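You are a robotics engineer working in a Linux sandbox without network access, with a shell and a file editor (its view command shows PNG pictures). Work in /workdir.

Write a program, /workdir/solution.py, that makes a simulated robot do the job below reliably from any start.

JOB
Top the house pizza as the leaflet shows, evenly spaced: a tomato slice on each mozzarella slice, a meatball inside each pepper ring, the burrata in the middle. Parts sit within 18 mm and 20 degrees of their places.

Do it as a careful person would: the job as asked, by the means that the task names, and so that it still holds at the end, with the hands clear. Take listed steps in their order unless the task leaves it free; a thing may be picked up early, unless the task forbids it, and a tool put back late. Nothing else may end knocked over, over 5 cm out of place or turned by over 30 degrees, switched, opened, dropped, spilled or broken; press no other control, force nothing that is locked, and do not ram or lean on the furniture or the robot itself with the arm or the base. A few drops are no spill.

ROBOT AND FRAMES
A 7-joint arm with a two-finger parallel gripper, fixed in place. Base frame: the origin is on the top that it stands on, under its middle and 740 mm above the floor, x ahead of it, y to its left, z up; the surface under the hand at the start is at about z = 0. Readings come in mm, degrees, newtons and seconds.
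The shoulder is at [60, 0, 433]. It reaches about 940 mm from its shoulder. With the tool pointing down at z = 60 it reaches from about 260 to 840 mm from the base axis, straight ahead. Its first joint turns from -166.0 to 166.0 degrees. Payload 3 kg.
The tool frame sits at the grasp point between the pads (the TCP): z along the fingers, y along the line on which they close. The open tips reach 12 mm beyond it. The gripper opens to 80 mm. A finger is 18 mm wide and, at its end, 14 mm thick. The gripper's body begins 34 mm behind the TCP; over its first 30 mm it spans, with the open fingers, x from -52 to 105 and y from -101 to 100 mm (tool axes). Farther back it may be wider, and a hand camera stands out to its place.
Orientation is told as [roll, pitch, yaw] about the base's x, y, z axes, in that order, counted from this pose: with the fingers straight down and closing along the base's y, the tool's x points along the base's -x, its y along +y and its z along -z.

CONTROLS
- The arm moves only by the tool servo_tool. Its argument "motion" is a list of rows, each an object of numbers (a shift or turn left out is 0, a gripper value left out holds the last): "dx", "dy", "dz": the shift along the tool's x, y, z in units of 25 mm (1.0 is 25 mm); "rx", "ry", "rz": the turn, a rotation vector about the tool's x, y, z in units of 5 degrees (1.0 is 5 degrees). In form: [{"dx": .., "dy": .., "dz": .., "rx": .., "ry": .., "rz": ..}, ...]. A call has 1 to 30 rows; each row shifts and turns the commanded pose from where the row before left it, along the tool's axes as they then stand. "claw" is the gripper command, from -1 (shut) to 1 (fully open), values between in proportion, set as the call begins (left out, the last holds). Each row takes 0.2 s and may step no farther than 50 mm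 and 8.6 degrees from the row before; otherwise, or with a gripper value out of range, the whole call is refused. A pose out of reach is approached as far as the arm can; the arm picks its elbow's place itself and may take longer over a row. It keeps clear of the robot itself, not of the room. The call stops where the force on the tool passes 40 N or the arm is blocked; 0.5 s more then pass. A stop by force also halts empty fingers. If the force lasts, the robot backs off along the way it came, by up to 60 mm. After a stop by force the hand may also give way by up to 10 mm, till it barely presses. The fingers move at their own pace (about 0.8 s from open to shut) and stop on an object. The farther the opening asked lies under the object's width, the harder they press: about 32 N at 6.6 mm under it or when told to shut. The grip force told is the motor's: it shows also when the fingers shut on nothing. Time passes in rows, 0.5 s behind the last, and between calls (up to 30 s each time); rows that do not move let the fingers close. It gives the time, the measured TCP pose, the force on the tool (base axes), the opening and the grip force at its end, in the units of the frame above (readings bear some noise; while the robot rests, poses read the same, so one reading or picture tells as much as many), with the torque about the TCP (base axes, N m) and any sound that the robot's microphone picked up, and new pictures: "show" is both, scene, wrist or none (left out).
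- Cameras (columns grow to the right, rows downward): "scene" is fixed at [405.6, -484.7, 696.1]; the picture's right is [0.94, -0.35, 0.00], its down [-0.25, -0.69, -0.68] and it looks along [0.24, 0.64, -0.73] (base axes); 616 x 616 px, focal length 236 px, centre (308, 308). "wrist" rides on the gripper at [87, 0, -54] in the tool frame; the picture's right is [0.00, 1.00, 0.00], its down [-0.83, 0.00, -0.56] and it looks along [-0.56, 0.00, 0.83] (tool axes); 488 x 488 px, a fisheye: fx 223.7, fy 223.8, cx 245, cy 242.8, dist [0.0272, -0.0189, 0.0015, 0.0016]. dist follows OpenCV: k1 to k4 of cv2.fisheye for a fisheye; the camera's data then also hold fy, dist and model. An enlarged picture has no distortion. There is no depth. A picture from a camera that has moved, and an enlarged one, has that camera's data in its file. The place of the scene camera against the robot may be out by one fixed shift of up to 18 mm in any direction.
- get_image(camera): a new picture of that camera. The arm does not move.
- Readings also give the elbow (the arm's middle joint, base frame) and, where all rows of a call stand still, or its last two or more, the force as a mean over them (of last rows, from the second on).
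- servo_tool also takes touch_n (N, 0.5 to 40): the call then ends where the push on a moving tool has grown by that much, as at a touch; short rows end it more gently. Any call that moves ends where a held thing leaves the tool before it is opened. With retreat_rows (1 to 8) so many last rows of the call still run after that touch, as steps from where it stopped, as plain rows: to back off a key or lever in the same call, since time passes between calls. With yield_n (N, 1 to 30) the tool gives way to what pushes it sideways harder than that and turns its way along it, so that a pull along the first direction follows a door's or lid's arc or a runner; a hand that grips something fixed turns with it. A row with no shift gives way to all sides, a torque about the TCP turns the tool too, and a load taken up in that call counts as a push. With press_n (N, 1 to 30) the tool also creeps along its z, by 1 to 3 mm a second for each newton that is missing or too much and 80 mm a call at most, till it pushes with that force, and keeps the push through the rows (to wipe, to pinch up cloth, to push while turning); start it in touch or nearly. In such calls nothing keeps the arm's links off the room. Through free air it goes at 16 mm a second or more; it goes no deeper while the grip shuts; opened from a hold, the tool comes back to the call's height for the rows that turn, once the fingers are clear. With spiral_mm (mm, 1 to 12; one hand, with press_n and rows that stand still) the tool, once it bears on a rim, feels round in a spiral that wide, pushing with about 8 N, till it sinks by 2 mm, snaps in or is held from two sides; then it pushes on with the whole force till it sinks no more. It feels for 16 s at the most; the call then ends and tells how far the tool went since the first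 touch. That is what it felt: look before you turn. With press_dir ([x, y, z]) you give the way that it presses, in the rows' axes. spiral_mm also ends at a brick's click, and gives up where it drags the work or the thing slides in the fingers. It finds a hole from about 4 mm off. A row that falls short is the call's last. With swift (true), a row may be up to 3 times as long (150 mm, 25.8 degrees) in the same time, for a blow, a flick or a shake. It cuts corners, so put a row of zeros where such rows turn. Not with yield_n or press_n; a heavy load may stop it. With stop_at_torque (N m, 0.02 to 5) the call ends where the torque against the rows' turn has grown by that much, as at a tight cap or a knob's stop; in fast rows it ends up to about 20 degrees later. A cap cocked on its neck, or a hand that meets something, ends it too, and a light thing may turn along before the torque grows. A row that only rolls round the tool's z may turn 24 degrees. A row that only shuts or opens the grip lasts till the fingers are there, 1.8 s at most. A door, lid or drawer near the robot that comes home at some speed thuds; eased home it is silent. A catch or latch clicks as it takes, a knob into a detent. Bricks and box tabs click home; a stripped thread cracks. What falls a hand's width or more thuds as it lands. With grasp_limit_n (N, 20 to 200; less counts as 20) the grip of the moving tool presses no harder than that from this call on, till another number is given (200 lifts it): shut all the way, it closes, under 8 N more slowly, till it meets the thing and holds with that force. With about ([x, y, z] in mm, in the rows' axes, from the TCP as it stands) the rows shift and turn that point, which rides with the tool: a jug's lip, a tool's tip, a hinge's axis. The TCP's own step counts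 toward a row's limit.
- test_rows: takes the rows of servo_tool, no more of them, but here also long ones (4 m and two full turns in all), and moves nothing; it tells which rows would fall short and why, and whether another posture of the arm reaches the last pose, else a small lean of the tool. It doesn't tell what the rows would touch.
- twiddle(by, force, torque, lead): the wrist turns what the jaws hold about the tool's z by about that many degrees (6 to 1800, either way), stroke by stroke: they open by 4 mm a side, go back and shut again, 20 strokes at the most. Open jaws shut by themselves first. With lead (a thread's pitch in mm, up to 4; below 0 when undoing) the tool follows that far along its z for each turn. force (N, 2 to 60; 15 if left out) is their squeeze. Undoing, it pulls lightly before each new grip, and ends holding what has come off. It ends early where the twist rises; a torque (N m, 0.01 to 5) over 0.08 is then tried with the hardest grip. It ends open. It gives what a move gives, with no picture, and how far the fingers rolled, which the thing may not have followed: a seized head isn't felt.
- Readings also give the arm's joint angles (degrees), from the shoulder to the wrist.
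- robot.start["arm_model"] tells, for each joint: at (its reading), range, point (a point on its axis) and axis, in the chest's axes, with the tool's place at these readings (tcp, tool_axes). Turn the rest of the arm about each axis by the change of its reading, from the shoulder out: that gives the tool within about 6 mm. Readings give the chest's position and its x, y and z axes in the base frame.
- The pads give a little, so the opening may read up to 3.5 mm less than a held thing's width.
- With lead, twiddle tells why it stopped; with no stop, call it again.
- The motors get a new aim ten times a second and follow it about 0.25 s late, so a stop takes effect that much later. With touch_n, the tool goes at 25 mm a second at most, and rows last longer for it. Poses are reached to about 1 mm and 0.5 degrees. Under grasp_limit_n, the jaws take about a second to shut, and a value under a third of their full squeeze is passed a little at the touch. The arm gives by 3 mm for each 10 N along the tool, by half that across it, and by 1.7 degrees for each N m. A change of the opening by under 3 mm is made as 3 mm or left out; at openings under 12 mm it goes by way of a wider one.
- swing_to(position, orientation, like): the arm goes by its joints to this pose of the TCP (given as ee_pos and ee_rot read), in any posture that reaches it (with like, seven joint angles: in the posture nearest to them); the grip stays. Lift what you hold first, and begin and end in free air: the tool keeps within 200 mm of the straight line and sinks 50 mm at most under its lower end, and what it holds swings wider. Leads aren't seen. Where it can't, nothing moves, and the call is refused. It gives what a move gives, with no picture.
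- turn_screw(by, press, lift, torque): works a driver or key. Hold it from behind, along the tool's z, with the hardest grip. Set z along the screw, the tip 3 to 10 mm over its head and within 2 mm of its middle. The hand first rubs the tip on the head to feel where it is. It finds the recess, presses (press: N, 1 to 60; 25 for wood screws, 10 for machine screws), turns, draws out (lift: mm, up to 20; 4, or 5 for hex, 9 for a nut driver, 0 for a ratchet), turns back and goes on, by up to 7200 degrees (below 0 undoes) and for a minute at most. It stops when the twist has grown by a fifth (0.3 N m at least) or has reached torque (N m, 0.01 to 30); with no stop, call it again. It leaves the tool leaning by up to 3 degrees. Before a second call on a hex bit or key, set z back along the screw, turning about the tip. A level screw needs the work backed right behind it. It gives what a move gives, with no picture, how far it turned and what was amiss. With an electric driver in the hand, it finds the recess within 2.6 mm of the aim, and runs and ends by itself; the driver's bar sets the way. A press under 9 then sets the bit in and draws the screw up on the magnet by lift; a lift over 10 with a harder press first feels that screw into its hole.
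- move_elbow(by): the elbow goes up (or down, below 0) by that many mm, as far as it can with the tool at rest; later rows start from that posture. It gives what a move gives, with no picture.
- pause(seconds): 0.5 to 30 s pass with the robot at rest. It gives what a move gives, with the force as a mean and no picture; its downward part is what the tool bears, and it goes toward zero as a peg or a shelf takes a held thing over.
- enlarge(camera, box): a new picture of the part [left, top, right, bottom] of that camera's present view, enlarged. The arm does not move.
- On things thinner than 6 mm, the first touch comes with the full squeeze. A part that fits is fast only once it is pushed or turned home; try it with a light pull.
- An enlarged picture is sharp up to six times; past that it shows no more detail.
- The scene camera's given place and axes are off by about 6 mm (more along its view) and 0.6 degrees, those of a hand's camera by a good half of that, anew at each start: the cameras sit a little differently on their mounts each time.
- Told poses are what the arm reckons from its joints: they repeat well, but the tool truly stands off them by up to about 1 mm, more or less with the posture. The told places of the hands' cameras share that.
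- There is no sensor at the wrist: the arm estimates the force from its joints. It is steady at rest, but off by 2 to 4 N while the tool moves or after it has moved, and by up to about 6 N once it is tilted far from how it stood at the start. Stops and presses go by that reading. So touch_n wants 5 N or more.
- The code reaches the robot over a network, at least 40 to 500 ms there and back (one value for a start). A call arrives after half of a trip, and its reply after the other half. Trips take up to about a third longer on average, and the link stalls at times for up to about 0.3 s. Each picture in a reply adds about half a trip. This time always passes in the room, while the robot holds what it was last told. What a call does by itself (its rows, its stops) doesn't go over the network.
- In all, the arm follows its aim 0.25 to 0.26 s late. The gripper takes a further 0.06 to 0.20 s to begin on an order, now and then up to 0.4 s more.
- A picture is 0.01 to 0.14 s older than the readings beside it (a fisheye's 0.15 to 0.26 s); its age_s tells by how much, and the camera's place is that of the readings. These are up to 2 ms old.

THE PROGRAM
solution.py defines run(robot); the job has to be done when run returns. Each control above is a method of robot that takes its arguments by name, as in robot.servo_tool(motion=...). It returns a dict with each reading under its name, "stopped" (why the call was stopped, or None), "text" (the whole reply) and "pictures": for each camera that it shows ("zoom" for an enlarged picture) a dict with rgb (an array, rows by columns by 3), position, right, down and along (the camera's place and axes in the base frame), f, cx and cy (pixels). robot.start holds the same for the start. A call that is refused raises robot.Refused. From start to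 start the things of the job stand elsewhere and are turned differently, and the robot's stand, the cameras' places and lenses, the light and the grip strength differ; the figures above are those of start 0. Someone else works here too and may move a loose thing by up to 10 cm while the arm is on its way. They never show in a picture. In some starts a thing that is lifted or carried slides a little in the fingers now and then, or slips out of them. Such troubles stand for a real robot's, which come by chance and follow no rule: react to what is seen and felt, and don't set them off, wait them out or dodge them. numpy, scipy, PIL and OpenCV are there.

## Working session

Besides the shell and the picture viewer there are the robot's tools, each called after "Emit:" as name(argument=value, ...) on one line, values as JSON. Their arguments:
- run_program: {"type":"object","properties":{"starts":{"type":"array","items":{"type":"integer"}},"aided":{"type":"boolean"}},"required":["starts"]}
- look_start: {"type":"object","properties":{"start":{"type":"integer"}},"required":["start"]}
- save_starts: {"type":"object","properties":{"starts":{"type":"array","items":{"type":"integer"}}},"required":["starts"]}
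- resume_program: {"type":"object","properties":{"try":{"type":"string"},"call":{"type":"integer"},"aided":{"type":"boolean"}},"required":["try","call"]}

Start 0 reads:
time_s: 0.0
ee_pos: [212.5, 436.3, 259.0]
ee_rot: [0.0, 0.0, 0.0]
contact_force: [0.0, 0.0, 0.0]
torque: [0.0, 0.0, 0.0]
width: 80.1
grasp_force: 0.1
joint angles: [70.6, 2.8, 0.1, 144.6, 0.0, 32.6, 70.8]
elbow: [92.0, 92.0, 744.9]
chest position: [0.0, 0.0, 433.0]
chest axes: [[1.0, -0.0002, 0.0], [0.0002, 1.0, 0.0], [0.0, 0.0, 1.0]]
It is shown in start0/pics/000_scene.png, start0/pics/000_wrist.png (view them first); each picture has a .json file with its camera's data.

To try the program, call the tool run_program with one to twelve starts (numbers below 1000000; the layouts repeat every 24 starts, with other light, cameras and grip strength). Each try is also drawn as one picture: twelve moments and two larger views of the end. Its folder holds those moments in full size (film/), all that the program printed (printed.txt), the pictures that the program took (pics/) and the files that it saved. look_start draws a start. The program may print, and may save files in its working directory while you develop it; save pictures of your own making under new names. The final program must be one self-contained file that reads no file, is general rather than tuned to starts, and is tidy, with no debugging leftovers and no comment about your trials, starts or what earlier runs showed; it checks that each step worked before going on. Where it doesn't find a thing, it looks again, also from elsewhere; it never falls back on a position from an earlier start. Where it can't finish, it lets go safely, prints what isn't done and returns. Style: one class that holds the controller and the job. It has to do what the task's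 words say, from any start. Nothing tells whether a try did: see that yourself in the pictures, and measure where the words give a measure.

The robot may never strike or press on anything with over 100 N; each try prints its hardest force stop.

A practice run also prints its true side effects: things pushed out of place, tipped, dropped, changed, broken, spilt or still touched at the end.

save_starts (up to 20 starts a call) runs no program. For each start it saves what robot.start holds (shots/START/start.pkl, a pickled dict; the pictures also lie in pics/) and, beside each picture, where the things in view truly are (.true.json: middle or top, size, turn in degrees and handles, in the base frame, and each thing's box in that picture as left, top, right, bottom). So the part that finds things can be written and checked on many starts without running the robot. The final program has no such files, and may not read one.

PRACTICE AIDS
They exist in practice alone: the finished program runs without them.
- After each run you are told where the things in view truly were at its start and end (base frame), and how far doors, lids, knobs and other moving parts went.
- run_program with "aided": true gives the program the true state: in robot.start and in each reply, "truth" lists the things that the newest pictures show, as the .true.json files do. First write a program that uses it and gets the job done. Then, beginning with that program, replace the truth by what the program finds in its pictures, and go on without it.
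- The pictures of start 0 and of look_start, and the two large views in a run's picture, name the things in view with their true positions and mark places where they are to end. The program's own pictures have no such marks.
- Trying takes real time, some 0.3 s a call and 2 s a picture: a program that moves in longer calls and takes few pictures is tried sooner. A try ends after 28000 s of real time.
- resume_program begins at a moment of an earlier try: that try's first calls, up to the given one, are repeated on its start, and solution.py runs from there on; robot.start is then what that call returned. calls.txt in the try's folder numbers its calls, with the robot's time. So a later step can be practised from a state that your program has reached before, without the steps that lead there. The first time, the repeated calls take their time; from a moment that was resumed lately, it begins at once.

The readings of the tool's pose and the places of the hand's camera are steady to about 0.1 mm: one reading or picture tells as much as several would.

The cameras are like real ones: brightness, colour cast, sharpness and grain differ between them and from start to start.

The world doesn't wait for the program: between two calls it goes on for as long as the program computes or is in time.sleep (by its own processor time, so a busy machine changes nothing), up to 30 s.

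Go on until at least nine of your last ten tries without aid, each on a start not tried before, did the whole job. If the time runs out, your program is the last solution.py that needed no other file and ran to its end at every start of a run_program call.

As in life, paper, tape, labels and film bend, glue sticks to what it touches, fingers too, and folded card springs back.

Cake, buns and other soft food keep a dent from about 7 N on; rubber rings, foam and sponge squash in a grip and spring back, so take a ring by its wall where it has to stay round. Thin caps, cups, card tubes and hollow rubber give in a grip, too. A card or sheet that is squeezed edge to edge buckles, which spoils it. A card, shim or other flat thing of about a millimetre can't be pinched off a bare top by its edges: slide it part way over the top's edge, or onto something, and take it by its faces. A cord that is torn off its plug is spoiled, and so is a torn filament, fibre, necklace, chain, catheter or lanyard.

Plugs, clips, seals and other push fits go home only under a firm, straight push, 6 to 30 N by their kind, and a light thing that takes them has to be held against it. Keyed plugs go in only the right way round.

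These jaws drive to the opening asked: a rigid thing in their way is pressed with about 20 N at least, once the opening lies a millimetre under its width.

```bash
cd /workdir; ls -laR . | head -50; cat start0/pics/*.json; nproc; free -g; python3 -c "import cv2, scipy, numpy; print(cv2.__version__, scipy.__version__, numpy.__version__)"; pip list 2>/dev/null
```

```text
.:
total 16
drwxr-xr-x  4 agent agent 4096 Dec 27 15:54 .
drwxr-xr-x 22 root  root  4096 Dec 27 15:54 ..
drwxr-xr-x  2 agent agent 4096 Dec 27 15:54 pics
drwxr-xr-x  3 agent agent 4096 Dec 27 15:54 start0

./pics:
total 8
drwxr-xr-x 2 agent agent 4096 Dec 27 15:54 .
drwxr-xr-x 4 agent agent 4096 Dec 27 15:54 ..

./start0:
total 12
drwxr-xr-x 3 agent agent 4096 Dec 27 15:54 .
drwxr-xr-x 4 agent agent 4096 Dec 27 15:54 ..
drwxr-xr-x 2 agent agent 4096 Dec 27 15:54 pics

./start0/pics:
total 924
drwxr-xr-x 2 agent agent   4096 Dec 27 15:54 .
drwxr-xr-x 3 agent agent   4096 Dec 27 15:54 ..
-rw-r--r-- 1 agent agent    194 Jan  1  1970 000_scene.json
-rw-r--r-- 1 agent agent 578113 Jan  1  1970 000_scene.png
-rw-r--r-- 1 agent agent    269 Jan  1  1970 000_wrist.json
-rw-r--r-- 1 agent agent 344699 Jan  1  1970 000_wrist.png
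{"position": [405.6, -484.7, 696.1], "right": [0.9382, -0.346, 0.0], "down": [-0.2527, -0.6853, -0.683], "along": [0.2363, 0.6408, -0.7304], "f": 236.4, "cx": 308.0, "cy": 308.0, "age_s": 0.034}{"position": [126.0, 435.4, 312.2], "right": [-0.0001, 1.0, -0.001], "down": [0.8266, 0.0007, 0.5627], "along": [0.5627, -0.0007, -0.8266], "f": 223.7, "cx": 245.0, "cy": 242.8, "fy": 223.8, "dist": [0.0272, -0.0189, 0.0015, 0.0016], "model": "fisheye", "age_s": 0.191}2
               total        used        free      shared  buff/cache   available
Mem:               3           0           3           0           0           3
Swap:              0           0           0
4.12.0 1.16.1 2.3.5
```

View /workdir/start0/pics/000_scene.png

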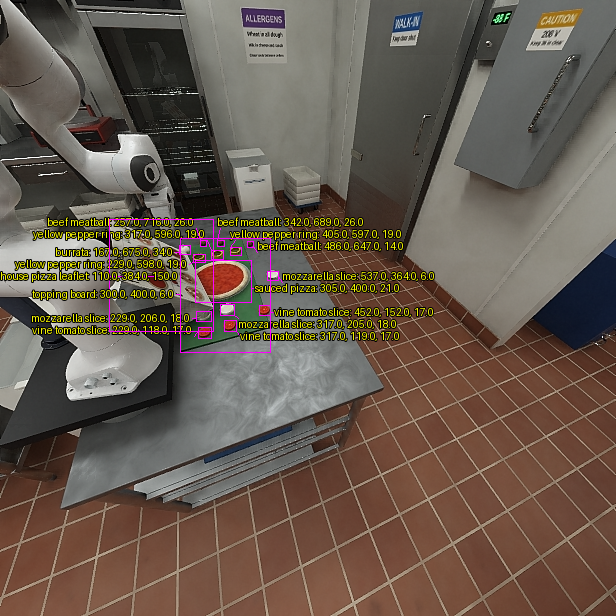

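View /workdir/start0/pics/000_wrist.png

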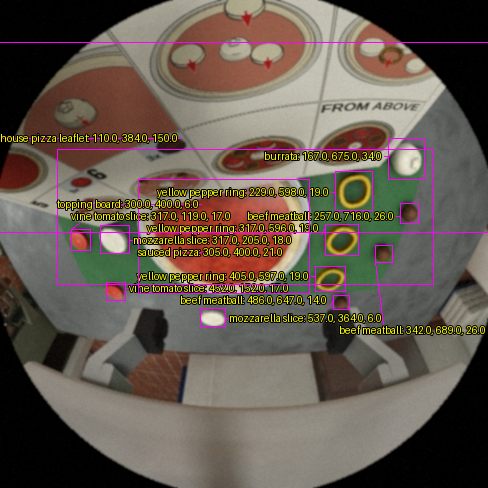

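Emit:
save_starts(starts=[0,1,2,3,4,5,6,7,8,9,10,11])

```text
shots/0: start.pkl, pics/000_scene.true.json, pics/000_wrist.true.json
shots/1: start.pkl, pics/000_scene.true.json, pics/000_wrist.true.json
shots/2: start.pkl, pics/000_scene.true.json, pics/000_wrist.true.json
shots/3: start.pkl, pics/000_scene.true.json, pics/000_wrist.true.json
shots/4: start.pkl, pics/000_scene.true.json, pics/000_wrist.true.json
shots/5: start.pkl, pics/000_scene.true.json, pics/000_wrist.true.json
shots/6: start.pkl, pics/000_scene.true.json, pics/000_wrist.true.json
shots/7: start.pkl, pics/000_scene.true.json, pics/000_wrist.true.json
shots/8: start.pkl, pics/000_scene.true.json, pics/000_wrist.true.json
shots/9: start.pkl, pics/000_scene.true.json, pics/000_wrist.true.json
shots/10: start.pkl, pics/000_scene.true.json, pics/000_wrist.true.json
shots/11: start.pkl, pics/000_scene.true.json, pics/000_wrist.true.json
```

Emit:
look_start(start=1)

```text
time_s: 0.0
ee_pos: [162.9, 490.4, 270.9]
ee_rot: [0.0, 0.0, 0.0]
contact_force: [0.0, 0.0, 0.0]
torque: [0.0, 0.0, 0.0]
width: 80.0
grasp_force: 0.0
joint angles: [77.9, 6.6, 0.2, 136.9, 0.0, 36.5, 78.2]
elbow: [84.1, 115.9, 736.9]
chest position: [-0.0, 0.1, 433.1]
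chest axes: [[1.0, -0.0002, 0.0], [0.0002, 1.0, 0.0], [0.0, 0.0, 1.0]]
pictures: runs/002_start1/pics/000_scene.png, runs/002_start1/pics/000_wrist.png
```

```bash
cd /workdir; ls -R shots/0; cat shots/0/pics/000_scene.true.json; echo; cat shots/0/pics/000_wrist.true.json | head -c 600; python3 -c "
import pickle
s=pickle.load(open('shots/0/start.pkl','rb'))
for k,v in s.items():
    if k=='pictures':
        for c,p in v.items(): print(c,{a:(b if a!='rgb' else b.shape) for a,b in p.items()})
    else: print(k,v)
"
```

```text
shots/0:
pics
start.pkl

shots/0/pics:
000_scene.json
000_scene.png
000_scene.true.json
000_wrist.json
000_wrist.png
000_wrist.true.json
{"time_s": 0.0, "things": [{"name": "mozzarella slice", "centre": [537.0, 364.0, 6.0], "size": [54.0, 54.0, 12.0], "yaw": -149.0, "tilt": 0, "foot_top_z": [0.0, 12.0], "box": [267, 271, 278, 280]}, {"name": "mozzarella slice", "centre": [317.0, 205.0, 18.0], "size": [54.0, 54.0, 12.0], "yaw": 170.0, "tilt": 0, "foot_top_z": [12.0, 24.0], "box": [220, 304, 234, 315]}, {"name": "mozzarella slice", "centre": [229.0, 206.0, 18.0], "size": [54.0, 54.0, 12.0], "yaw": 129.0, "tilt": 0, "foot_top_z": [12.0, 24.0], "box": [196, 311, 211, 321]}, {"name": "vine tomato slice", "centre": [452.0, 152.0, 17.0], "size": [44.0, 44.0, 10.0], "yaw": -106.0, "tilt": 0, "foot_top_z": [12.0, 22.0], "box": [259, 305, 270, 315]}, {"name": "vine tomato slice", "centre": [317.0, 119.0, 17.0], "size": [44.0, 44.0, 10.0], "yaw": 17.0, "tilt": 0, "foot_top_z": [12.0, 22.0], "box": [224, 320, 236, 331]}, {"name": "vine tomato slice", "centre": [229.0, 118.0, 17.0], "size": [44.0, 44.0, 10.0], "yaw": -129.0, "tilt": 0, "foot_top_z": [12.0, 22.0], "box": [198, 327, 211, 338]}, {"name": "yellow pepper ring", "centre": [405.0, 597.0, 19.0], "size":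 [53.0, 50.0, 13.0], "yaw": -133.0, "tilt": 0, "foot_top_z": [12.0, 25.0], "box": [230, 247, 241, 255]}, {"name": "yellow pepper ring", "centre": [317.0, 596.0, 19.0], "size": [53.0, 50.0, 13.0], "yaw": -50.0, "tilt": 0, "foot_top_z": [12.0, 25.0], "box": [211, 250, 223, 259]}, {"name": "yellow pepper ring", "centre": [229.0, 598.0, 19.0], "size": [53.0, 50.0, 13.0], "yaw": 87.0, "tilt": 0, "foot_top_z": [12.0, 25.0], "box": [193, 254, 205, 262]}, {"name": "beef meatball", "centre": [486.0, 647.0, 14.0], "size": [32.0, 32.0, 27.0], "yaw": -62.0, "tilt": 0, "foot_top_z": [0.0, 27.0], "box": [247, 241, 253, 247]}, {"name": "beef meatball", "centre": [342.0, 689.0, 26.0], "size": [32.0, 32.0, 27.0], "yaw": 108.0, "tilt": 0, "foot_top_z": [12.0, 39.0], "box": [217, 240, 224, 246]}, {"name": "beef meatball", "centre": [257.0, 716.0, 26.0], "size": [32.0, 32.0, 27.0], "yaw": -139.0, "tilt": 0, "foot_top_z": [12.0, 39.0], "box": [200, 240, 206, 246]}, {"name": "burrata", "centre": [167.0, 675.0, 34.0], "size": [50.0, 50.0, 43.0], "yaw": 138.0, "tilt": 0, "foot_top_z": [12.0, 55.0], "box": [179, 245, 190, 254]}, {"name": "house pizza leaflet", "centre": [110.0, 384.0, 150.0], "size": [420.0, 193.0, 265.0], "yaw": 103.0, "tilt": 12, "foot_top_z": [0.0, 300.0], "box": [109, 219, 213, 331]}, {"name": "sauced pizza", "centre": [305.0, 400.0, 21.0], "size": [274.0, 274.0, 17.0], "yaw": 90.0, "tilt": 0, "foot_top_z": [12.0, 29.0], "box": [195, 260, 251, 302]}, {"name": "topping board", "centre": [300.0, 400.0, 6.0], "size": [660.0, 310.0, 12.0], "yaw": 90.0, "tilt": 0, "foot_top_z": [0.0, 12.0], "box": [180, 238, 270, 352]}]}
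{"time_s": 0.0, "things": [{"name": "mozzarella slice", "centre": [537.0, 364.0, 6.0], "size": [54.0, 54.0, 12.0], "yaw": -149.0, "tilt": 0, "foot_top_z": [0.0, 12.0], "box": [200, 308, 225, 326]}, {"name": "mozzarella slice", "centre": [317.0, 205.0, 18.0], "size": [54.0, 54.0, 12.0], "yaw": 170.0, "tilt": 0, "foot_top_z": [12.0, 24.0], "box": [100, 225, 129, 253]}, {"name": "mozzarella slice", "centre": [229.0, 206.0, 18.0], "size": [54.0, 54.0, 12.0], "yaw": 129.0, "tilt": 0, "foot_top_z": [12.0, 24.0]}, {"name": "vine tomato slice", "centre": [452.0, 152.0, 17.0], "size": [44.0, 44.0, 10.0stopped None
text time_s: 0.0
ee_pos: [212.5, 436.3, 259.0]
ee_rot: [0.0, 0.0, 0.0]
contact_force: [0.0, 0.0, 0.0]
torque: [0.0, 0.0, 0.0]
width: 80.1
grasp_force: 0.1
joint angles: [70.6, 2.8, 0.1, 144.6, 0.0, 32.6, 70.8]
elbow: [92.0, 92.0, 744.9]
chest position: [0.0, 0.0, 433.0]
chest axes: [[1.0, -0.0002, 0.0], [0.0002, 1.0, 0.0], [0.0, 0.0, 1.0]]
time_s 0.0
ee_pos [212.5, 436.3, 259.0]
ee_rot [0.0, 0.0, 0.0]
contact_force [0.0, 0.0, 0.0]
torque [0.0, 0.0, 0.0]
width 80.1
grasp_force 0.1
joint angles [70.6, 2.8, 0.1, 144.6, 0.0, 32.6, 70.8]
elbow [92.0, 92.0, 744.9]
chest position [0.0, 0.0, 433.0]
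chest axes [[1.0, -0.0002, 0.0], [0.0002, 1.0, 0.0], [0.0, 0.0, 1.0]]
scene {'position': array([ 405.6, -484.7,  696.1]), 'right': array([ 0.9382, -0.346 ,  0.    ]), 'down': array([-0.2527, -0.6853, -0.683 ]), 'along': array([ 0.2363,  0.6408, -0.7304]), 'f': 236.4, 'cx': 308.0, 'cy': 308.0, 'age_s': 0.034, 'rgb': (616, 616, 3)}
wrist {'position': array([126. , 435.4, 312.2]), 'right': array([-1.e-04,  1.e+00, -1.e-03]), 'down': array([8.266e-01, 7.000e-04, 5.627e-01]), 'along': array([ 5.627e-01, -7.000e-04, -8.266e-01]), 'f': 223.7, 'cx': 245.0, 'cy': 242.8, 'fy': 223.8, 'dist': array([ 0.0272, -0.0189,  0.0015,  0.0016]), 'model': 'fisheye', 'age_s': 0.191, 'rgb': (488, 488, 3)}
arm_model {'at': [70.61, 2.76, 0.14, 144.63, 0.0, 32.58, 70.75], 'range': [[-164.0, 164.0], [-99.0, 99.0], [-164.0, 164.0], [6.0, 174.0], [-164.0, 164.0], [-33.0, 179.0], [-209.0, 119.0]], 'point': [[60.0, 0.0, 0.0], [60.0, 0.0, 0.0], [65.1, 14.4, 315.7], [92.2, 92.1, 311.7], [183.4, 353.1, 32.7], [183.4, 353.1, 32.7], [212.4, 436.2, -74.3]], 'axis': [[0.0, 0.0, 1.0], [-0.9433, 0.3321, 0.0], [0.016, 0.0454, 0.9988], [-0.944, 0.3298, 0.0001], [0.1776, 0.5088, -0.8424], [-0.944, 0.3299, 0.0001], [0.0, 0.0005, -1.0]], 'slides': [False, False, False, False, False, False, False], 'tcp': [212.4, 436.3, -174.3], 'tool_axes': [[-1.0, 0.0002, 0.0], [0.0002, 1.0, 0.0005], [0.0, 0.0005, -1.0]]}
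```

View /workdir/runs/002_start1/pics/000_scene.png

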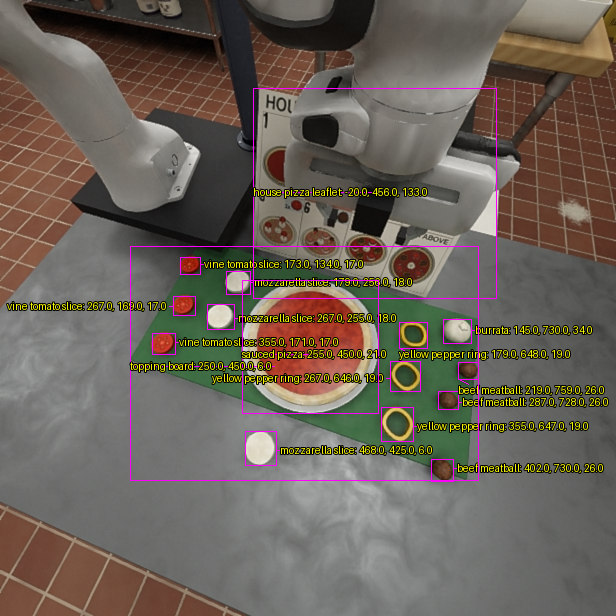

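View /workdir/runs/002_start1/pics/000_wrist.png

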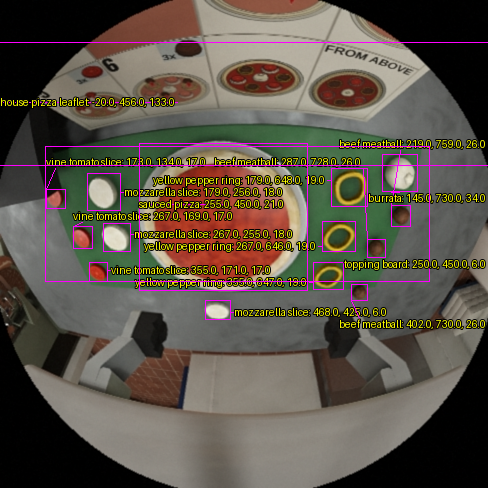

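Emit:
save_starts(starts=[12,13,14,15,16,17,18,19,20,21,22,23])

```text
shots/12: start.pkl, pics/000_scene.true.json, pics/000_wrist.true.json
shots/13: start.pkl, pics/000_scene.true.json, pics/000_wrist.true.json
shots/14: start.pkl, pics/000_scene.true.json, pics/000_wrist.true.json
shots/15: start.pkl, pics/000_scene.true.json, pics/000_wrist.true.json
shots/16: start.pkl, pics/000_scene.true.json, pics/000_wrist.true.json
shots/17: start.pkl, pics/000_scene.true.json, pics/000_wrist.true.json
shots/18: start.pkl, pics/000_scene.true.json, pics/000_wrist.true.json
shots/19: start.pkl, pics/000_scene.true.json, pics/000_wrist.true.json
shots/20: start.pkl, pics/000_scene.true.json, pics/000_wrist.true.json
shots/21: start.pkl, pics/000_scene.true.json, pics/000_wrist.true.json
shots/22: start.pkl, pics/000_scene.true.json, pics/000_wrist.true.json
shots/23: start.pkl, pics/000_scene.true.json, pics/000_wrist.true.json
```

```bash
cd /workdir; mkdir -p dev; cat > dev/sheet.py <<'E'
import cv2, numpy as np, json, pickle
for cam in ['scene','wrist']:
  for g in range(2):
    ims=[]
    for s in range(g*12,g*12+12):
        im=cv2.imread(f'shots/{s}/pics/000_{cam}.png'); im=cv2.resize(im,(480,480),interpolation=cv2.INTER_AREA)
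        cv2.putText(im,str(s),(5,25),0,1,(0,255,255),2); ims.append(im)
    cv2.imwrite(f'dev/sheet_{cam}{g}.png',np.vstack([np.hstack(ims[i:i+4]) for i in (0,4,8)]))
for s in range(24):
    st=pickle.load(open(f'shots/{s}/start.pkl','rb'))
    T={}
    for cam in ['scene','wrist']:
        for t in json.load(open(f'shots/{s}/pics/000_{cam}.true.json'))['things']:
            T[(t['name'],tuple(t['centre']))]=t
    print('==',s,st['ee_pos'],st['ee_rot'],st['joint angles'],'cam',st['pictures']['scene']['position'],st['pictures']['scene']['f'],st['pictures']['scene']['rgb'].shape,st['pictures']['wrist']['rgb'].shape,st['pictures']['wrist'].get('model'),st['pictures']['wrist']['f'])
    names={}
    for (n,c),t in T.items(): names.setdefault(n,[]).append(t)
    for n,l in names.items():
        print('  ',n,l[0]['size'],[(tuple(int(x) for x in t['centre']))+((t['yaw'],) if n in('house pizza leaflet','topping board','sauced pizza') else ()) for t in l])
E
python3 dev/sheet.py
```

```text
== 0 [212.5, 436.3, 259.0] [0.0, 0.0, 0.0] [70.6, 2.8, 0.1, 144.6, 0.0, 32.6, 70.8] cam [ 405.6 -484.7  696.1] 236.4 (616, 616, 3) (488, 488, 3) fisheye 223.7
   mozzarella slice [54.0, 54.0, 12.0] [(537, 364, 6), (317, 205, 18), (229, 206, 18)]
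   vine tomato slice [44.0, 44.0, 10.0] [(452, 152, 17), (317, 119, 17), (229, 118, 17)]
   yellow pepper ring [53.0, 50.0, 13.0] [(405, 597, 19), (317, 596, 19), (229, 598, 19)]
   beef meatball [32.0, 32.0, 27.0] [(486, 647, 14), (342, 689, 26), (257, 716, 26)]
   burrata [50.0, 50.0, 43.0] [(167, 675, 34)]
   house pizza leaflet [420.0, 193.0, 265.0] [(110, 384, 150, 103.0)]
   sauced pizza [274.0, 274.0, 17.0] [(305, 400, 21, 90.0)]
   topping board [660.0, 310.0, 12.0] [(300, 400, 6, 90.0)]
== 1 [162.9, 490.4, 270.9] [0.0, 0.0, 0.0] [77.9, 6.6, 0.2, 136.9, 0.0, 36.5, 78.2] cam [391.1 497.1 531.6] 258.4 (616, 616, 3) (488, 488, 3) fisheye 223.7
   mozzarella slice [54.0, 54.0, 12.0] [(468, 425, 6), (267, 255, 18), (179, 256, 18)]
   vine tomato slice [44.0, 44.0, 10.0] [(355, 171, 17), (267, 169, 17), (173, 134, 17)]
   yellow pepper ring [53.0, 50.0, 13.0] [(355, 647, 19), (267, 646, 19), (179, 648, 19)]
   beef meatball [32.0, 32.0, 27.0] [(402, 730, 26), (287, 728, 26), (219, 759, 26)]
   burrata [50.0, 50.0, 43.0] [(145, 730, 34)]
   house pizza leaflet [420.0, 193.0, 265.0] [(-20, 456, 133, 90.0)]
   sauced pizza [274.0, 274.0, 17.0] [(255, 450, 21, 90.0)]
   topping board [660.0, 310.0, 12.0] [(250, 450, 6, 90.0)]
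== 2 [468.2, -126.9, 306.3] [0.0, 0.0, 0.0] [25.7, -12.2, -44.1, 149.3, -13.2, 40.3, -7.6] cam [403.2 488.8 692.7] 242.8 (616, 616, 3) (488, 488, 3) fisheye 223.7
   mozzarella slice [54.0, 54.0, 12.0] [(415, -43, 6), (298, 133, 18), (237, 196, 18)]
   vine tomato slice [44.0, 44.0, 10.0] [(586, 146, 5), (286, 38, 17), (175, 134, 17)]
   yellow pepper ring [53.0, 50.0, 13.0] [(638, 348, 19), (575, 410, 19), (494, 496, 19)]
   beef meatball [32.0, 32.0, 27.0] [(656, 233, 14), (647, 453, 26), (624, 523, 26)]
   burrata [50.0, 50.0, 43.0] [(549, 608, 34)]
== 3 [501.3, 218.5, 284.1] [0.0, 0.0, 0.1] [26.3, 3.7, 0.1, 138.3, 0.0, 38.0, 26.2] cam [  68.7 -486.9  546.5] 269.8 (616, 616, 3) (488, 488, 3) fisheye 223.7
   mozzarella slice [54.0, 54.0, 12.0] [(432, 1, 18), (369, 62, 18), (307, 125, 18)]
   vine tomato slice [44.0, 44.0, 10.0] [(488, -73, 5), (346, -47, 17), (245, 63, 17)]
   yellow pepper ring [53.0, 50.0, 13.0] [(708, 277, 19), (646, 339, 19), (584, 402, 19)]
   beef meatball [32.0, 32.0, 27.0] [(812, 261, 14), (718, 383, 26), (672, 434, 26)]
   burrata [50.0, 50.0, 43.0] [(581, 513, 34)]
   sauced pizza [274.0, 274.0, 17.0] [(498, 209, 21, 45.0)]
   topping board [660.0, 310.0, 12.0] [(495, 212, 6, 45.0)]
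   house pizza leaflet [420.0, 193.0, 265.0] [(306, 405, 133, 44.0)]
== 4 [528.9, 104.4, 339.7] [-0.2, -0.1, 0.5] [9.6, -4.3, 3.0, 138.4, 0.1, 45.8, 12.1] cam [ 217.  -483.8  696.3] 256.3 (616, 616, 3) (488, 488, 3) fisheye 223.7
   mozzarella slice [54.0, 54.0, 12.0] [(515, 546, 6), (317, 305, 18), (229, 306, 18)]
   vine tomato slice [44.0, 44.0, 10.0] [(397, 204, 17), (317, 219, 17), (242, 203, 17)]
   yellow pepper ring [53.0, 50.0, 13.0] [(405, 697, 19), (317, 696, 19), (229, 698, 19)]
   beef meatball [32.0, 32.0, 27.0] [(486, 680, 14), (342, 791, 26), (284, 802, 26)]
   burrata [50.0, 50.0, 43.0] [(121, 768, 25)]
== 5 [-87.8, 457.1, 269.9] [0.0, 0.0, 0.0] [122.9, 3.9, -14.8, 140.9, 1.8, 35.3, 106.6] cam [390.9 641.1 533.3] 216.1 (616, 616, 3) (488, 488, 3) fisheye 223.7
   mozzarella slice [54.0, 54.0, 12.0] [(405, 306, 18), (317, 305, 18), (229, 306, 18)]
   vine tomato slice [44.0, 44.0, 10.0] [(523, 373, 5), (317, 219, 17), (229, 218, 17)]
   yellow pepper ring [53.0, 50.0, 13.0] [(405, 697, 19), (317, 696, 19), (229, 698, 19)]
   beef meatball [32.0, 32.0, 27.0] [(501, 592, 14), (337, 778, 26), (225, 757, 26)]
   burrata [50.0, 50.0, 43.0] [(121, 782, 22)]
   house pizza leaflet [420.0, 193.0, 265.0] [(16, 496, 133, 89.0)]Traceback (most recent call last):
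  File "/workdir/dev/sheet.py", line 19, in <module>
    print('  ',n,l[0]['size'],[(tuple(int(x) for x in t['centre']))+((t['yaw'],) if n in('house pizza leaflet','topping board','sauced pizza') else ()) for t in l])
                 ~~~~^^^^^^^^
KeyError: 'size'
```

```bash
cd /workdir; cat shots/5/pics/000_scene.true.json | tr '}' '\n' | tail -6; sed -i "s/l\[0\]\['size'\]/l[0].get('size')/; s/t\['yaw'\]/t.get('yaw')/" dev/sheet.py; python3 dev/sheet.py | tail -n +44
```

```text
, {"name": "beef meatball", "centre": [337.0, 778.0, 26.0], "size": [32.0, 32.0, 27.0], "yaw": -13.0, "tilt": 0, "foot_top_z": [12.0, 39.0], "box": [367, 471, 385, 493]
, {"name": "beef meatball", "centre": [225.0, 757.0, 26.0], "size": [32.0, 32.0, 27.0], "yaw": 177.0, "tilt": 0, "foot_top_z": [12.0, 39.0], "box": [390, 414, 408, 432]
, {"name": "burrata", "centre": [121.0, 782.0, 22.0], "size": [50.0, 50.0, 43.0], "yaw": -134.0, "tilt": 0, "foot_top_z": [0.0, 43.0], "box": [420, 383, 446, 407]
, {"name": "house pizza leaflet", "centre": [16.0, 496.0, 133.0], "size": [420.0, 193.0, 265.0], "yaw": 89.0, "tilt": 0, "foot_top_z": [0.0, 265.0], "box": [287, 170, 509, 370]
, {"name": "pizza flour bin lid", "centre": [-350.0, 443.0, -74.0], "handles": [[-350.0, 272.0, -71.0]], "moves": "turns", "axis": [-1.0, 0.0, 0.0], "pivot": [-350.0, 616.0, -64.0], "now": -0.0, "shut_open": [0.0, 105.0]
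]
   beef meatball [32.0, 32.0, 27.0] [(501, 592, 14), (337, 778, 26), (225, 757, 26)]
   burrata [50.0, 50.0, 43.0] [(121, 782, 22)]
   house pizza leaflet [420.0, 193.0, 265.0] [(16, 496, 133, 89.0)]
   pizza flour bin lid None [(-350, 443, -74)]
== 6 [477.2, 292.3, 306.0] [0.0, 0.0, 0.0] [34.7, 3.8, 0.3, 134.2, 0.0, 42.1, 35.0] cam [ 64.3 497.  534.7] 232.4 (616, 616, 3) (488, 488, 3) fisheye 223.7
   mozzarella slice [54.0, 54.0, 12.0] [(475, 186, 13), (317, 205, 18), (229, 206, 18)]
   vine tomato slice [44.0, 44.0, 10.0] [(609, 162, 5), (369, 83, 17), (229, 118, 17)]
   yellow pepper ring [53.0, 50.0, 13.0] [(405, 597, 19), (317, 596, 19), (235, 609, 19)]
   beef meatball [32.0, 32.0, 27.0] [(493, 545, 14), (337, 678, 26), (275, 669, 26)]
   burrata [50.0, 50.0, 43.0] [(174, 706, 34)]
   sauced pizza [274.0, 274.0, 17.0] [(305, 400, 21, 90.0)]
   topping board [660.0, 310.0, 12.0] [(300, 400, 6, 90.0)]
== 7 [245.7, 414.6, 356.4] [0.0, 0.0, 0.0] [64.5, -10.1, 1.4, 142.1, 0.3, 48.1, 65.6] cam [388.3 640.6 535. ] 212.4 (616, 616, 3) (488, 488, 3) fisheye 223.7
   mozzarella slice [54.0, 54.0, 12.0] [(432, 267, 6), (267, 255, 18), (179, 256, 18)]
   vine tomato slice [44.0, 44.0, 10.0] [(355, 171, 17), (249, 156, 17), (179, 168, 17)]
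   yellow pepper ring [53.0, 50.0, 13.0] [(355, 647, 19), (267, 646, 19), (179, 648, 19)]
   beef meatball [32.0, 32.0, 27.0] [(441, 540, 14), (287, 728, 26), (116, 675, 26)]
   burrata [50.0, 50.0, 43.0] [(113, 761, 34)]
   sauced pizza [274.0, 274.0, 17.0] [(255, 450, 21, 90.0)]
   topping board [660.0, 310.0, 12.0] [(250, 450, 6, 90.0)]
   house pizza leaflet [420.0, 193.0, 265.0] [(-40, 435, 133, 92.0)]
== 8 [19.8, 537.7, 356.6] [0.1, 0.0, 0.0] [95.8, 3.5, -1.5, 125.9, 0.2, 50.5, 94.1] cam [392.7 643.  692.2] 230.5 (616, 616, 3) (488, 488, 3) fisheye 223.7
   mozzarella slice [54.0, 54.0, 12.0] [(405, 206, 18), (317, 205, 18), (229, 206, 18)]
   vine tomato slice [44.0, 44.0, 10.0] [(520, 283, 5), (317, 119, 17), (240, 110, 17)]
   yellow pepper ring [53.0, 50.0, 13.0] [(428, 592, 19), (350, 581, 19), (193, 608, 19)]
   beef meatball [32.0, 32.0, 27.0] [(495, 656, 14), (337, 678, 26), (201, 687, 26)]
   burrata [50.0, 50.0, 43.0] [(121, 707, 25)]
   house pizza leaflet [420.0, 193.0, 265.0] [(8, 481, 133, 89.0)]
== 9 [445.9, -228.2, 256.2] [0.0, 0.0, 0.0] [-30.4, 1.2, -0.2, 147.2, 0.0, 31.6, -30.6] cam [ 63.3 634.2 701.9] 276.9 (616, 616, 3) (488, 488, 3) fisheye 223.7
   mozzarella slice [54.0, 54.0, 12.0] [(629, 353, 18), (692, 291, 18), (753, 228, 18)]
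   vine tomato slice [44.0, 44.0, 10.0] [(689, 413, 17), (752, 352, 17), (793, 298, 17)]
   yellow pepper ring [53.0, 50.0, 13.0] [(309, 97, 19), (415, 15, 19), (494, -64, 19)]
   beef meatball [32.0, 32.0, 27.0] [(397, 228, 14), (343, -29, 26), (438, -128, 26)]
   burrata [50.0, 50.0, 43.0] [(472, -205, 25)]
   house pizza leaflet [420.0, 193.0, 265.0] [(782, -43, 133, -137.0)]
== 10 [510.3, 26.6, 269.7] [0.0, 0.1, 0.0] [9.7, -0.3, -6.3, 146.4, -0.1, 33.9, 3.5] cam [402.1 493.  690.7] 221.4 (616, 616, 3) (488, 488, 3) fisheye 223.7
   mozzarella slice [54.0, 54.0, 12.0] [(419, 129, 18), (317, 155, 18), (229, 156, 18)]
   vine tomato slice [44.0, 44.0, 10.0] [(502, 180, 5), (398, 44, 17), (229, 68, 17)]
   yellow pepper ring [53.0, 50.0, 13.0] [(405, 547, 19), (317, 546, 19), (229, 548, 19)]
   beef meatball [32.0, 32.0, 27.0] [(476, 533, 14), (337, 628, 26), (109, 645, 15)]
   burrata [50.0, 50.0, 43.0] [(195, 630, 34)]
== 11 [282.5, 287.1, 341.5] [0.0, 0.0, 0.0] [49.8, -25.1, 2.6, 158.8, 1.5, 46.3, 51.1] cam [218.3 641.9 691.1] 265.9 (616, 616, 3) (488, 488, 3) fisheye 223.7
   mozzarella slice [54.0, 54.0, 12.0] [(346, 209, 18), (267, 255, 18), (179, 256, 18)]
   vine tomato slice [44.0, 44.0, 10.0] [(531, 270, 5), (267, 169, 17), (179, 168, 17)]
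   yellow pepper ring [53.0, 50.0, 13.0] [(355, 647, 19), (267, 646, 19), (169, 660, 19)]
   beef meatball [32.0, 32.0, 27.0] [(425, 734, 14), (287, 728, 26), (219, 732, 26)]
   burrata [50.0, 50.0, 43.0] [(145, 730, 34)]
   sauced pizza [274.0, 274.0, 17.0] [(255, 450, 21, 90.0)]
   topping board [660.0, 310.0, 12.0] [(250, 450, 6, 90.0)]
== 12 [126.9, 503.0, 332.3] [0.0, 0.0, 0.0] [82.4, 0.8, 0.1, 133.4, 0.0, 45.8, 82.5] cam [ 401.3 -480.1  700.3] 294.4 (616, 616, 3) (488, 488, 3) fisheye 223.7
   mozzarella slice [54.0, 54.0, 12.0] [(454, 279, 6), (267, 205, 18), (179, 206, 18)]
   vine tomato slice [44.0, 44.0, 10.0] [(362, 138, 17), (279, 106, 17), (213, 82, 17)]
   yellow pepper ring [53.0, 50.0, 13.0] [(355, 597, 19), (267, 596, 19), (179, 598, 19)]
   beef meatball [32.0, 32.0, 27.0] [(432, 654, 14), (287, 678, 26), (219, 682, 26)]
   burrata [50.0, 50.0, 43.0] [(119, 707, 34)]
   house pizza leaflet [420.0, 193.0, 265.0] [(-30, 437, 133, 93.0)]
   sauced pizza [274.0, 274.0, 17.0] [(255, 400, 21, 90.0)]
   topping board [660.0, 310.0, 12.0] [(250, 400, 6, 90.0)]
== 13 [65.1, 468.5, 257.8] [0.0, 0.0, 0.1] [92.0, 3.8, -2.5, 143.5, 0.3, 32.8, 89.1] cam [393.1 649.7 690.7] 245.2 (616, 616, 3) (488, 488, 3) fisheye 223.7
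   mozzarella slice [54.0, 54.0, 12.0] [(470, 402, 6), (267, 305, 18), (179, 306, 18)]
   vine tomato slice [44.0, 44.0, 10.0] [(362, 258, 17), (267, 219, 17), (169, 209, 17)]
   yellow pepper ring [53.0, 50.0, 13.0] [(355, 697, 19), (267, 696, 19), (128, 710, 19)]
   beef meatball [32.0, 32.0, 27.0] [(439, 583, 14), (287, 778, 26), (219, 782, 26)]
   burrata [50.0, 50.0, 43.0] [(148, 793, 34)]
   house pizza leaflet [420.0, 193.0, 265.0] [(-25, 433, 133, 91.0)]
   sauced pizza [274.0, 274.0, 17.0] [(255, 500, 21, 90.0)]
   topping board [660.0, 310.0, 12.0] [(250, 500, 6, 90.0)]
== 14 [451.6, -25.8, 355.2] [0.0, 0.0, 0.0] [-3.7, -21.0, -0.1, 152.9, -0.1, 48.1, -3.7] cam [  55.9 -631.2  700.1] 279.9 (616, 616, 3) (488, 488, 3) fisheye 223.7
   mozzarella slice [54.0, 54.0, 12.0] [(670, 492, 18), (692, 362, 18), (753, 299, 18)]
   vine tomato slice [44.0, 44.0, 10.0] [(460, 499, 5), (719, 439, 17), (815, 361, 17)]
   yellow pepper ring [53.0, 50.0, 13.0] [(352, 147, 19), (415, 85, 19), (476, 22, 19)]
   beef meatball [32.0, 32.0, 27.0] [(313, 216, 14), (343, 42, 26), (405, -11, 26)]
   burrata [50.0, 50.0, 43.0] [(473, -127, 26)]
   sauced pizza [274.0, 274.0, 17.0] [(562, 216, 21, -135.0)]
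   house pizza leaflet [420.0, 193.0, 265.0] [(792, 30, 133, -134.0)]
   topping board [660.0, 310.0, 12.0] [(566, 212, 6, -135.0)]
== 15 [56.2, 537.0, 344.9] [0.0, 0.0, -0.1] [91.1, 4.2, -0.7, 126.9, 0.1, 48.8, 90.4] cam [ 391.6 -628.1  709.2] 238.9 (616, 616, 3) (488, 488, 3) fisheye 223.7
   mozzarella slice [54.0, 54.0, 12.0] [(344, 283, 18), (267, 305, 18), (179, 306, 18)]
   vine tomato slice [44.0, 44.0, 10.0] [(503, 316, 5), (359, 195, 17), (179, 218, 17)]
   yellow pepper ring [53.0, 50.0, 13.0] [(355, 697, 19), (267, 696, 19), (179, 698, 19)]
   beef meatball [32.0, 32.0, 27.0] [(433, 709, 14), (284, 805, 26), (226, 799, 26)]
   burrata [50.0, 50.0, 43.0] [(127, 780, 34)]
   house pizza leaflet [420.0, 193.0, 265.0] [(-22, 529, 133, 91.0)]
   sauced pizza [274.0, 274.0, 17.0] [(255, 500, 21, 90.0)]
   topping board [660.0, 310.0, 12.0] [(250, 500, 6, 90.0)]
== 16 [555.4, -61.8, 252.6] [0.0, 0.0, 0.0] [-17.4, 8.8, 10.1, 137.5, -2.8, 33.8, -5.2] cam [406.1 487.  534.5] 247.5 (616, 616, 3) (488, 488, 3) fisheye 223.7
   mozzarella slice [54.0, 54.0, 12.0] [(362, -54, 18), (369, 62, 18), (307, 125, 18)]
   vine tomato slice [44.0, 44.0, 10.0] [(550, -129, 5), (308, 2, 17), (220, 36, 17)]
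   yellow pepper ring [53.0, 50.0, 13.0] [(708, 277, 19), (646, 339, 19), (584, 402, 19)]
   beef meatball [32.0, 32.0, 27.0] [(815, 268, 14), (718, 383, 26), (580, 540, 14)]
   burrata [50.0, 50.0, 43.0] [(619, 484, 34)]
   sauced pizza [274.0, 274.0, 17.0] [(498, 209, 21, 45.0)]
   topping board [660.0, 310.0, 12.0] [(495, 212, 6, 45.0)]
== 17 [1.0, 496.2, 282.2] [-0.1, 0.0, 0.0] [106.3, 5.1, -9.5, 136.8, 1.3, 38.2, 95.8] cam [ 394.1 -629.8  702.4] 315.4 (616, 616, 3) (488, 488, 3) fisheye 223.7
   mozzarella slice [54.0, 54.0, 12.0] [(460, 247, 16), (317, 255, 18), (229, 256, 18)]
   vine tomato slice [44.0, 44.0, 10.0] [(451, 155, 17), (317, 169, 17), (229, 168, 17)]
   yellow pepper ring [53.0, 50.0, 13.0] [(405, 647, 19), (317, 646, 19), (211, 650, 19)]
   beef meatball [32.0, 32.0, 27.0] [(483, 495, 14), (334, 758, 26), (269, 732, 26)]
   burrata [50.0, 50.0, 43.0] [(148, 762, 34)]
   house pizza leaflet [420.0, 193.0, 265.0] [(22, 448, 133, 90.0)]
   sauced pizza [274.0, 274.0, 17.0] [(305, 450, 21, 90.0)]
   topping board [660.0, 310.0, 12.0] [(300, 450, 6, 90.0)]
== 18 [436.6, 211.9, 323.8] [-0.1, 0.0, 0.2] [27.0, -10.4, 2.4, 148.0, 0.5, 42.4, 28.8] cam [ 214.5 -485.1  695.7] 236.2 (616, 616, 3) (488, 488, 3) fisheye 223.7
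   mozzarella slice [54.0, 54.0, 12.0] [(397, 166, 18), (317, 205, 18), (229, 206, 18)]
   vine tomato slice [44.0, 44.0, 10.0] [(474, 126, 11), (317, 119, 17), (229, 118, 17)]
   yellow pepper ring [53.0, 50.0, 13.0] [(405, 597, 19), (317, 596, 19), (229, 598, 19)]
   beef meatball [32.0, 32.0, 27.0] [(493, 652, 14), (337, 678, 26), (272, 672, 26)]
   burrata [50.0, 50.0, 43.0] [(166, 673, 34)]
   sauced pizza [274.0, 274.0, 17.0] [(305, 400, 21, 90.0)]
   topping board [660.0, 310.0, 12.0] [(300, 400, 6, 90.0)]
== 19 [349.7, 337.0, 252.2] [0.1, -0.1, 0.1] [48.8, 1.2, 0.5, 148.1, 0.0, 30.6, 49.3] cam [ 60.  643.8 532.8] 230.7 (616, 616, 3) (488, 488, 3) fisheye 223.7
   mozzarella slice [54.0, 54.0, 12.0] [(508, 473, 6), (267, 305, 18), (179, 306, 18)]
   vine tomato slice [44.0, 44.0, 10.0] [(546, 313, 5), (267, 219, 17), (179, 180, 17)]
   yellow pepper ring [53.0, 50.0, 13.0] [(355, 697, 19), (267, 696, 19), (132, 707, 19)]
   beef meatball [32.0, 32.0, 27.0] [(448, 700, 14), (287, 778, 26), (207, 763, 26)]
   burrata [50.0, 50.0, 43.0] [(124, 791, 34)]
   sauced pizza [274.0, 274.0, 17.0] [(255, 500, 21, 90.0)]
   topping board [660.0, 310.0, 12.0] [(250, 500, 6, 90.0)]
== 20 [487.5, 275.6, 274.1] [0.0, 0.0, 0.0] [32.3, 7.2, 0.5, 135.4, -0.1, 37.4, 32.9] cam [ 401.8 -633.   696.8] 273.8 (616, 616, 3) (488, 488, 3) fisheye 223.7
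   mozzarella slice [54.0, 54.0, 12.0] [(477, 258, 12), (317, 255, 18), (229, 256, 18)]
   vine tomato slice [44.0, 44.0, 10.0] [(392, 220, 17), (326, 133, 17), (253, 151, 17)]
   yellow pepper ring [53.0, 50.0, 13.0] [(405, 647, 19), (317, 646, 19), (229, 648, 19)]
   beef meatball [32.0, 32.0, 27.0] [(500, 595, 14), (337, 728, 26), (215, 736, 26)]
   burrata [50.0, 50.0, 43.0] [(128, 734, 27)]
   sauced pizza [274.0, 274.0, 17.0] [(305, 450, 21, 90.0)]
   topping board [660.0, 310.0, 12.0] [(300, 450, 6, 90.0)]
== 21 [474.2, 103.0, 329.7] [0.0, 0.0, 0.0] [12.2, -12.0, 1.8, 148.6, 0.5, 43.4, 13.6] cam [ 62.7 644.2 694.2] 229.6 (616, 616, 3) (488, 488, 3) fisheye 223.7
   mozzarella slice [54.0, 54.0, 12.0] [(533, 477, 6), (317, 255, 18), (229, 256, 18)]
   vine tomato slice [44.0, 44.0, 10.0] [(614, 358, 5), (307, 136, 17), (229, 168, 17)]
   yellow pepper ring [53.0, 50.0, 13.0] [(405, 647, 19), (317, 646, 19), (229, 648, 19)]
   beef meatball [32.0, 32.0, 27.0] [(477, 588, 14), (337, 728, 26), (261, 751, 26)]
   burrata [50.0, 50.0, 43.0] [(182, 723, 34)]
== 22 [267.0, 303.8, 322.8] [0.0, 0.0, 0.0] [53.3, -21.8, 2.6, 159.3, 1.5, 42.5, 54.6] cam [  53.4 -629.9  701.4] 274.2 (616, 616, 3) (488, 488, 3) fisheye 223.7
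   mozzarella slice [54.0, 54.0, 12.0] [(580, -159, 6), (440, -9, 18), (378, 54, 18)]
   vine tomato slice [44.0, 44.0, 10.0] [(677, -60, 5), (379, -69, 17), (301, -37, 17)]
   yellow pepper ring [53.0, 50.0, 13.0] [(795, 212, 19), (716, 268, 19), (638, 378, 19)]
   beef meatball [32.0, 32.0, 27.0] [(880, 178, 14), (788, 312, 26), (761, 383, 26)]
   burrata [50.0, 50.0, 43.0] [(716, 435, 34)]
   house pizza leaflet [420.0, 193.0, 265.0] [(374, 356, 133, 44.0)]
== 23 [273.1, 328.9, 330.1] [0.0, 0.0, 0.1] [54.7, -18.2, 2.4, 154.7, 1.0, 43.5, 56.2] cam [398.5 491.4 531.3] 206.4 (616, 616, 3) (488, 488, 3) fisheye 223.7
   mozzarella slice [54.0, 54.0, 12.0] [(405, 38, 16), (298, 133, 18), (237, 196, 18)]
   vine tomato slice [44.0, 44.0, 10.0] [(592, 111, 5), (222, 72, 17), (175, 134, 17)]
   yellow pepper ring [53.0, 50.0, 13.0] [(638, 348, 19), (575, 410, 19), (482, 498, 19)]
   beef meatball [32.0, 32.0, 27.0] [(742, 357, 14), (647, 453, 26), (618, 499, 26)]
   burrata [50.0, 50.0, 43.0] [(537, 569, 34)]
   house pizza leaflet [420.0, 193.0, 265.0] [(201, 464, 133, 47.0)]
   sauced pizza [274.0, 274.0, 17.0] [(428, 279, 21, 45.0)]
   topping board [660.0, 310.0, 12.0] [(424, 283, 6, 45.0)]
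```

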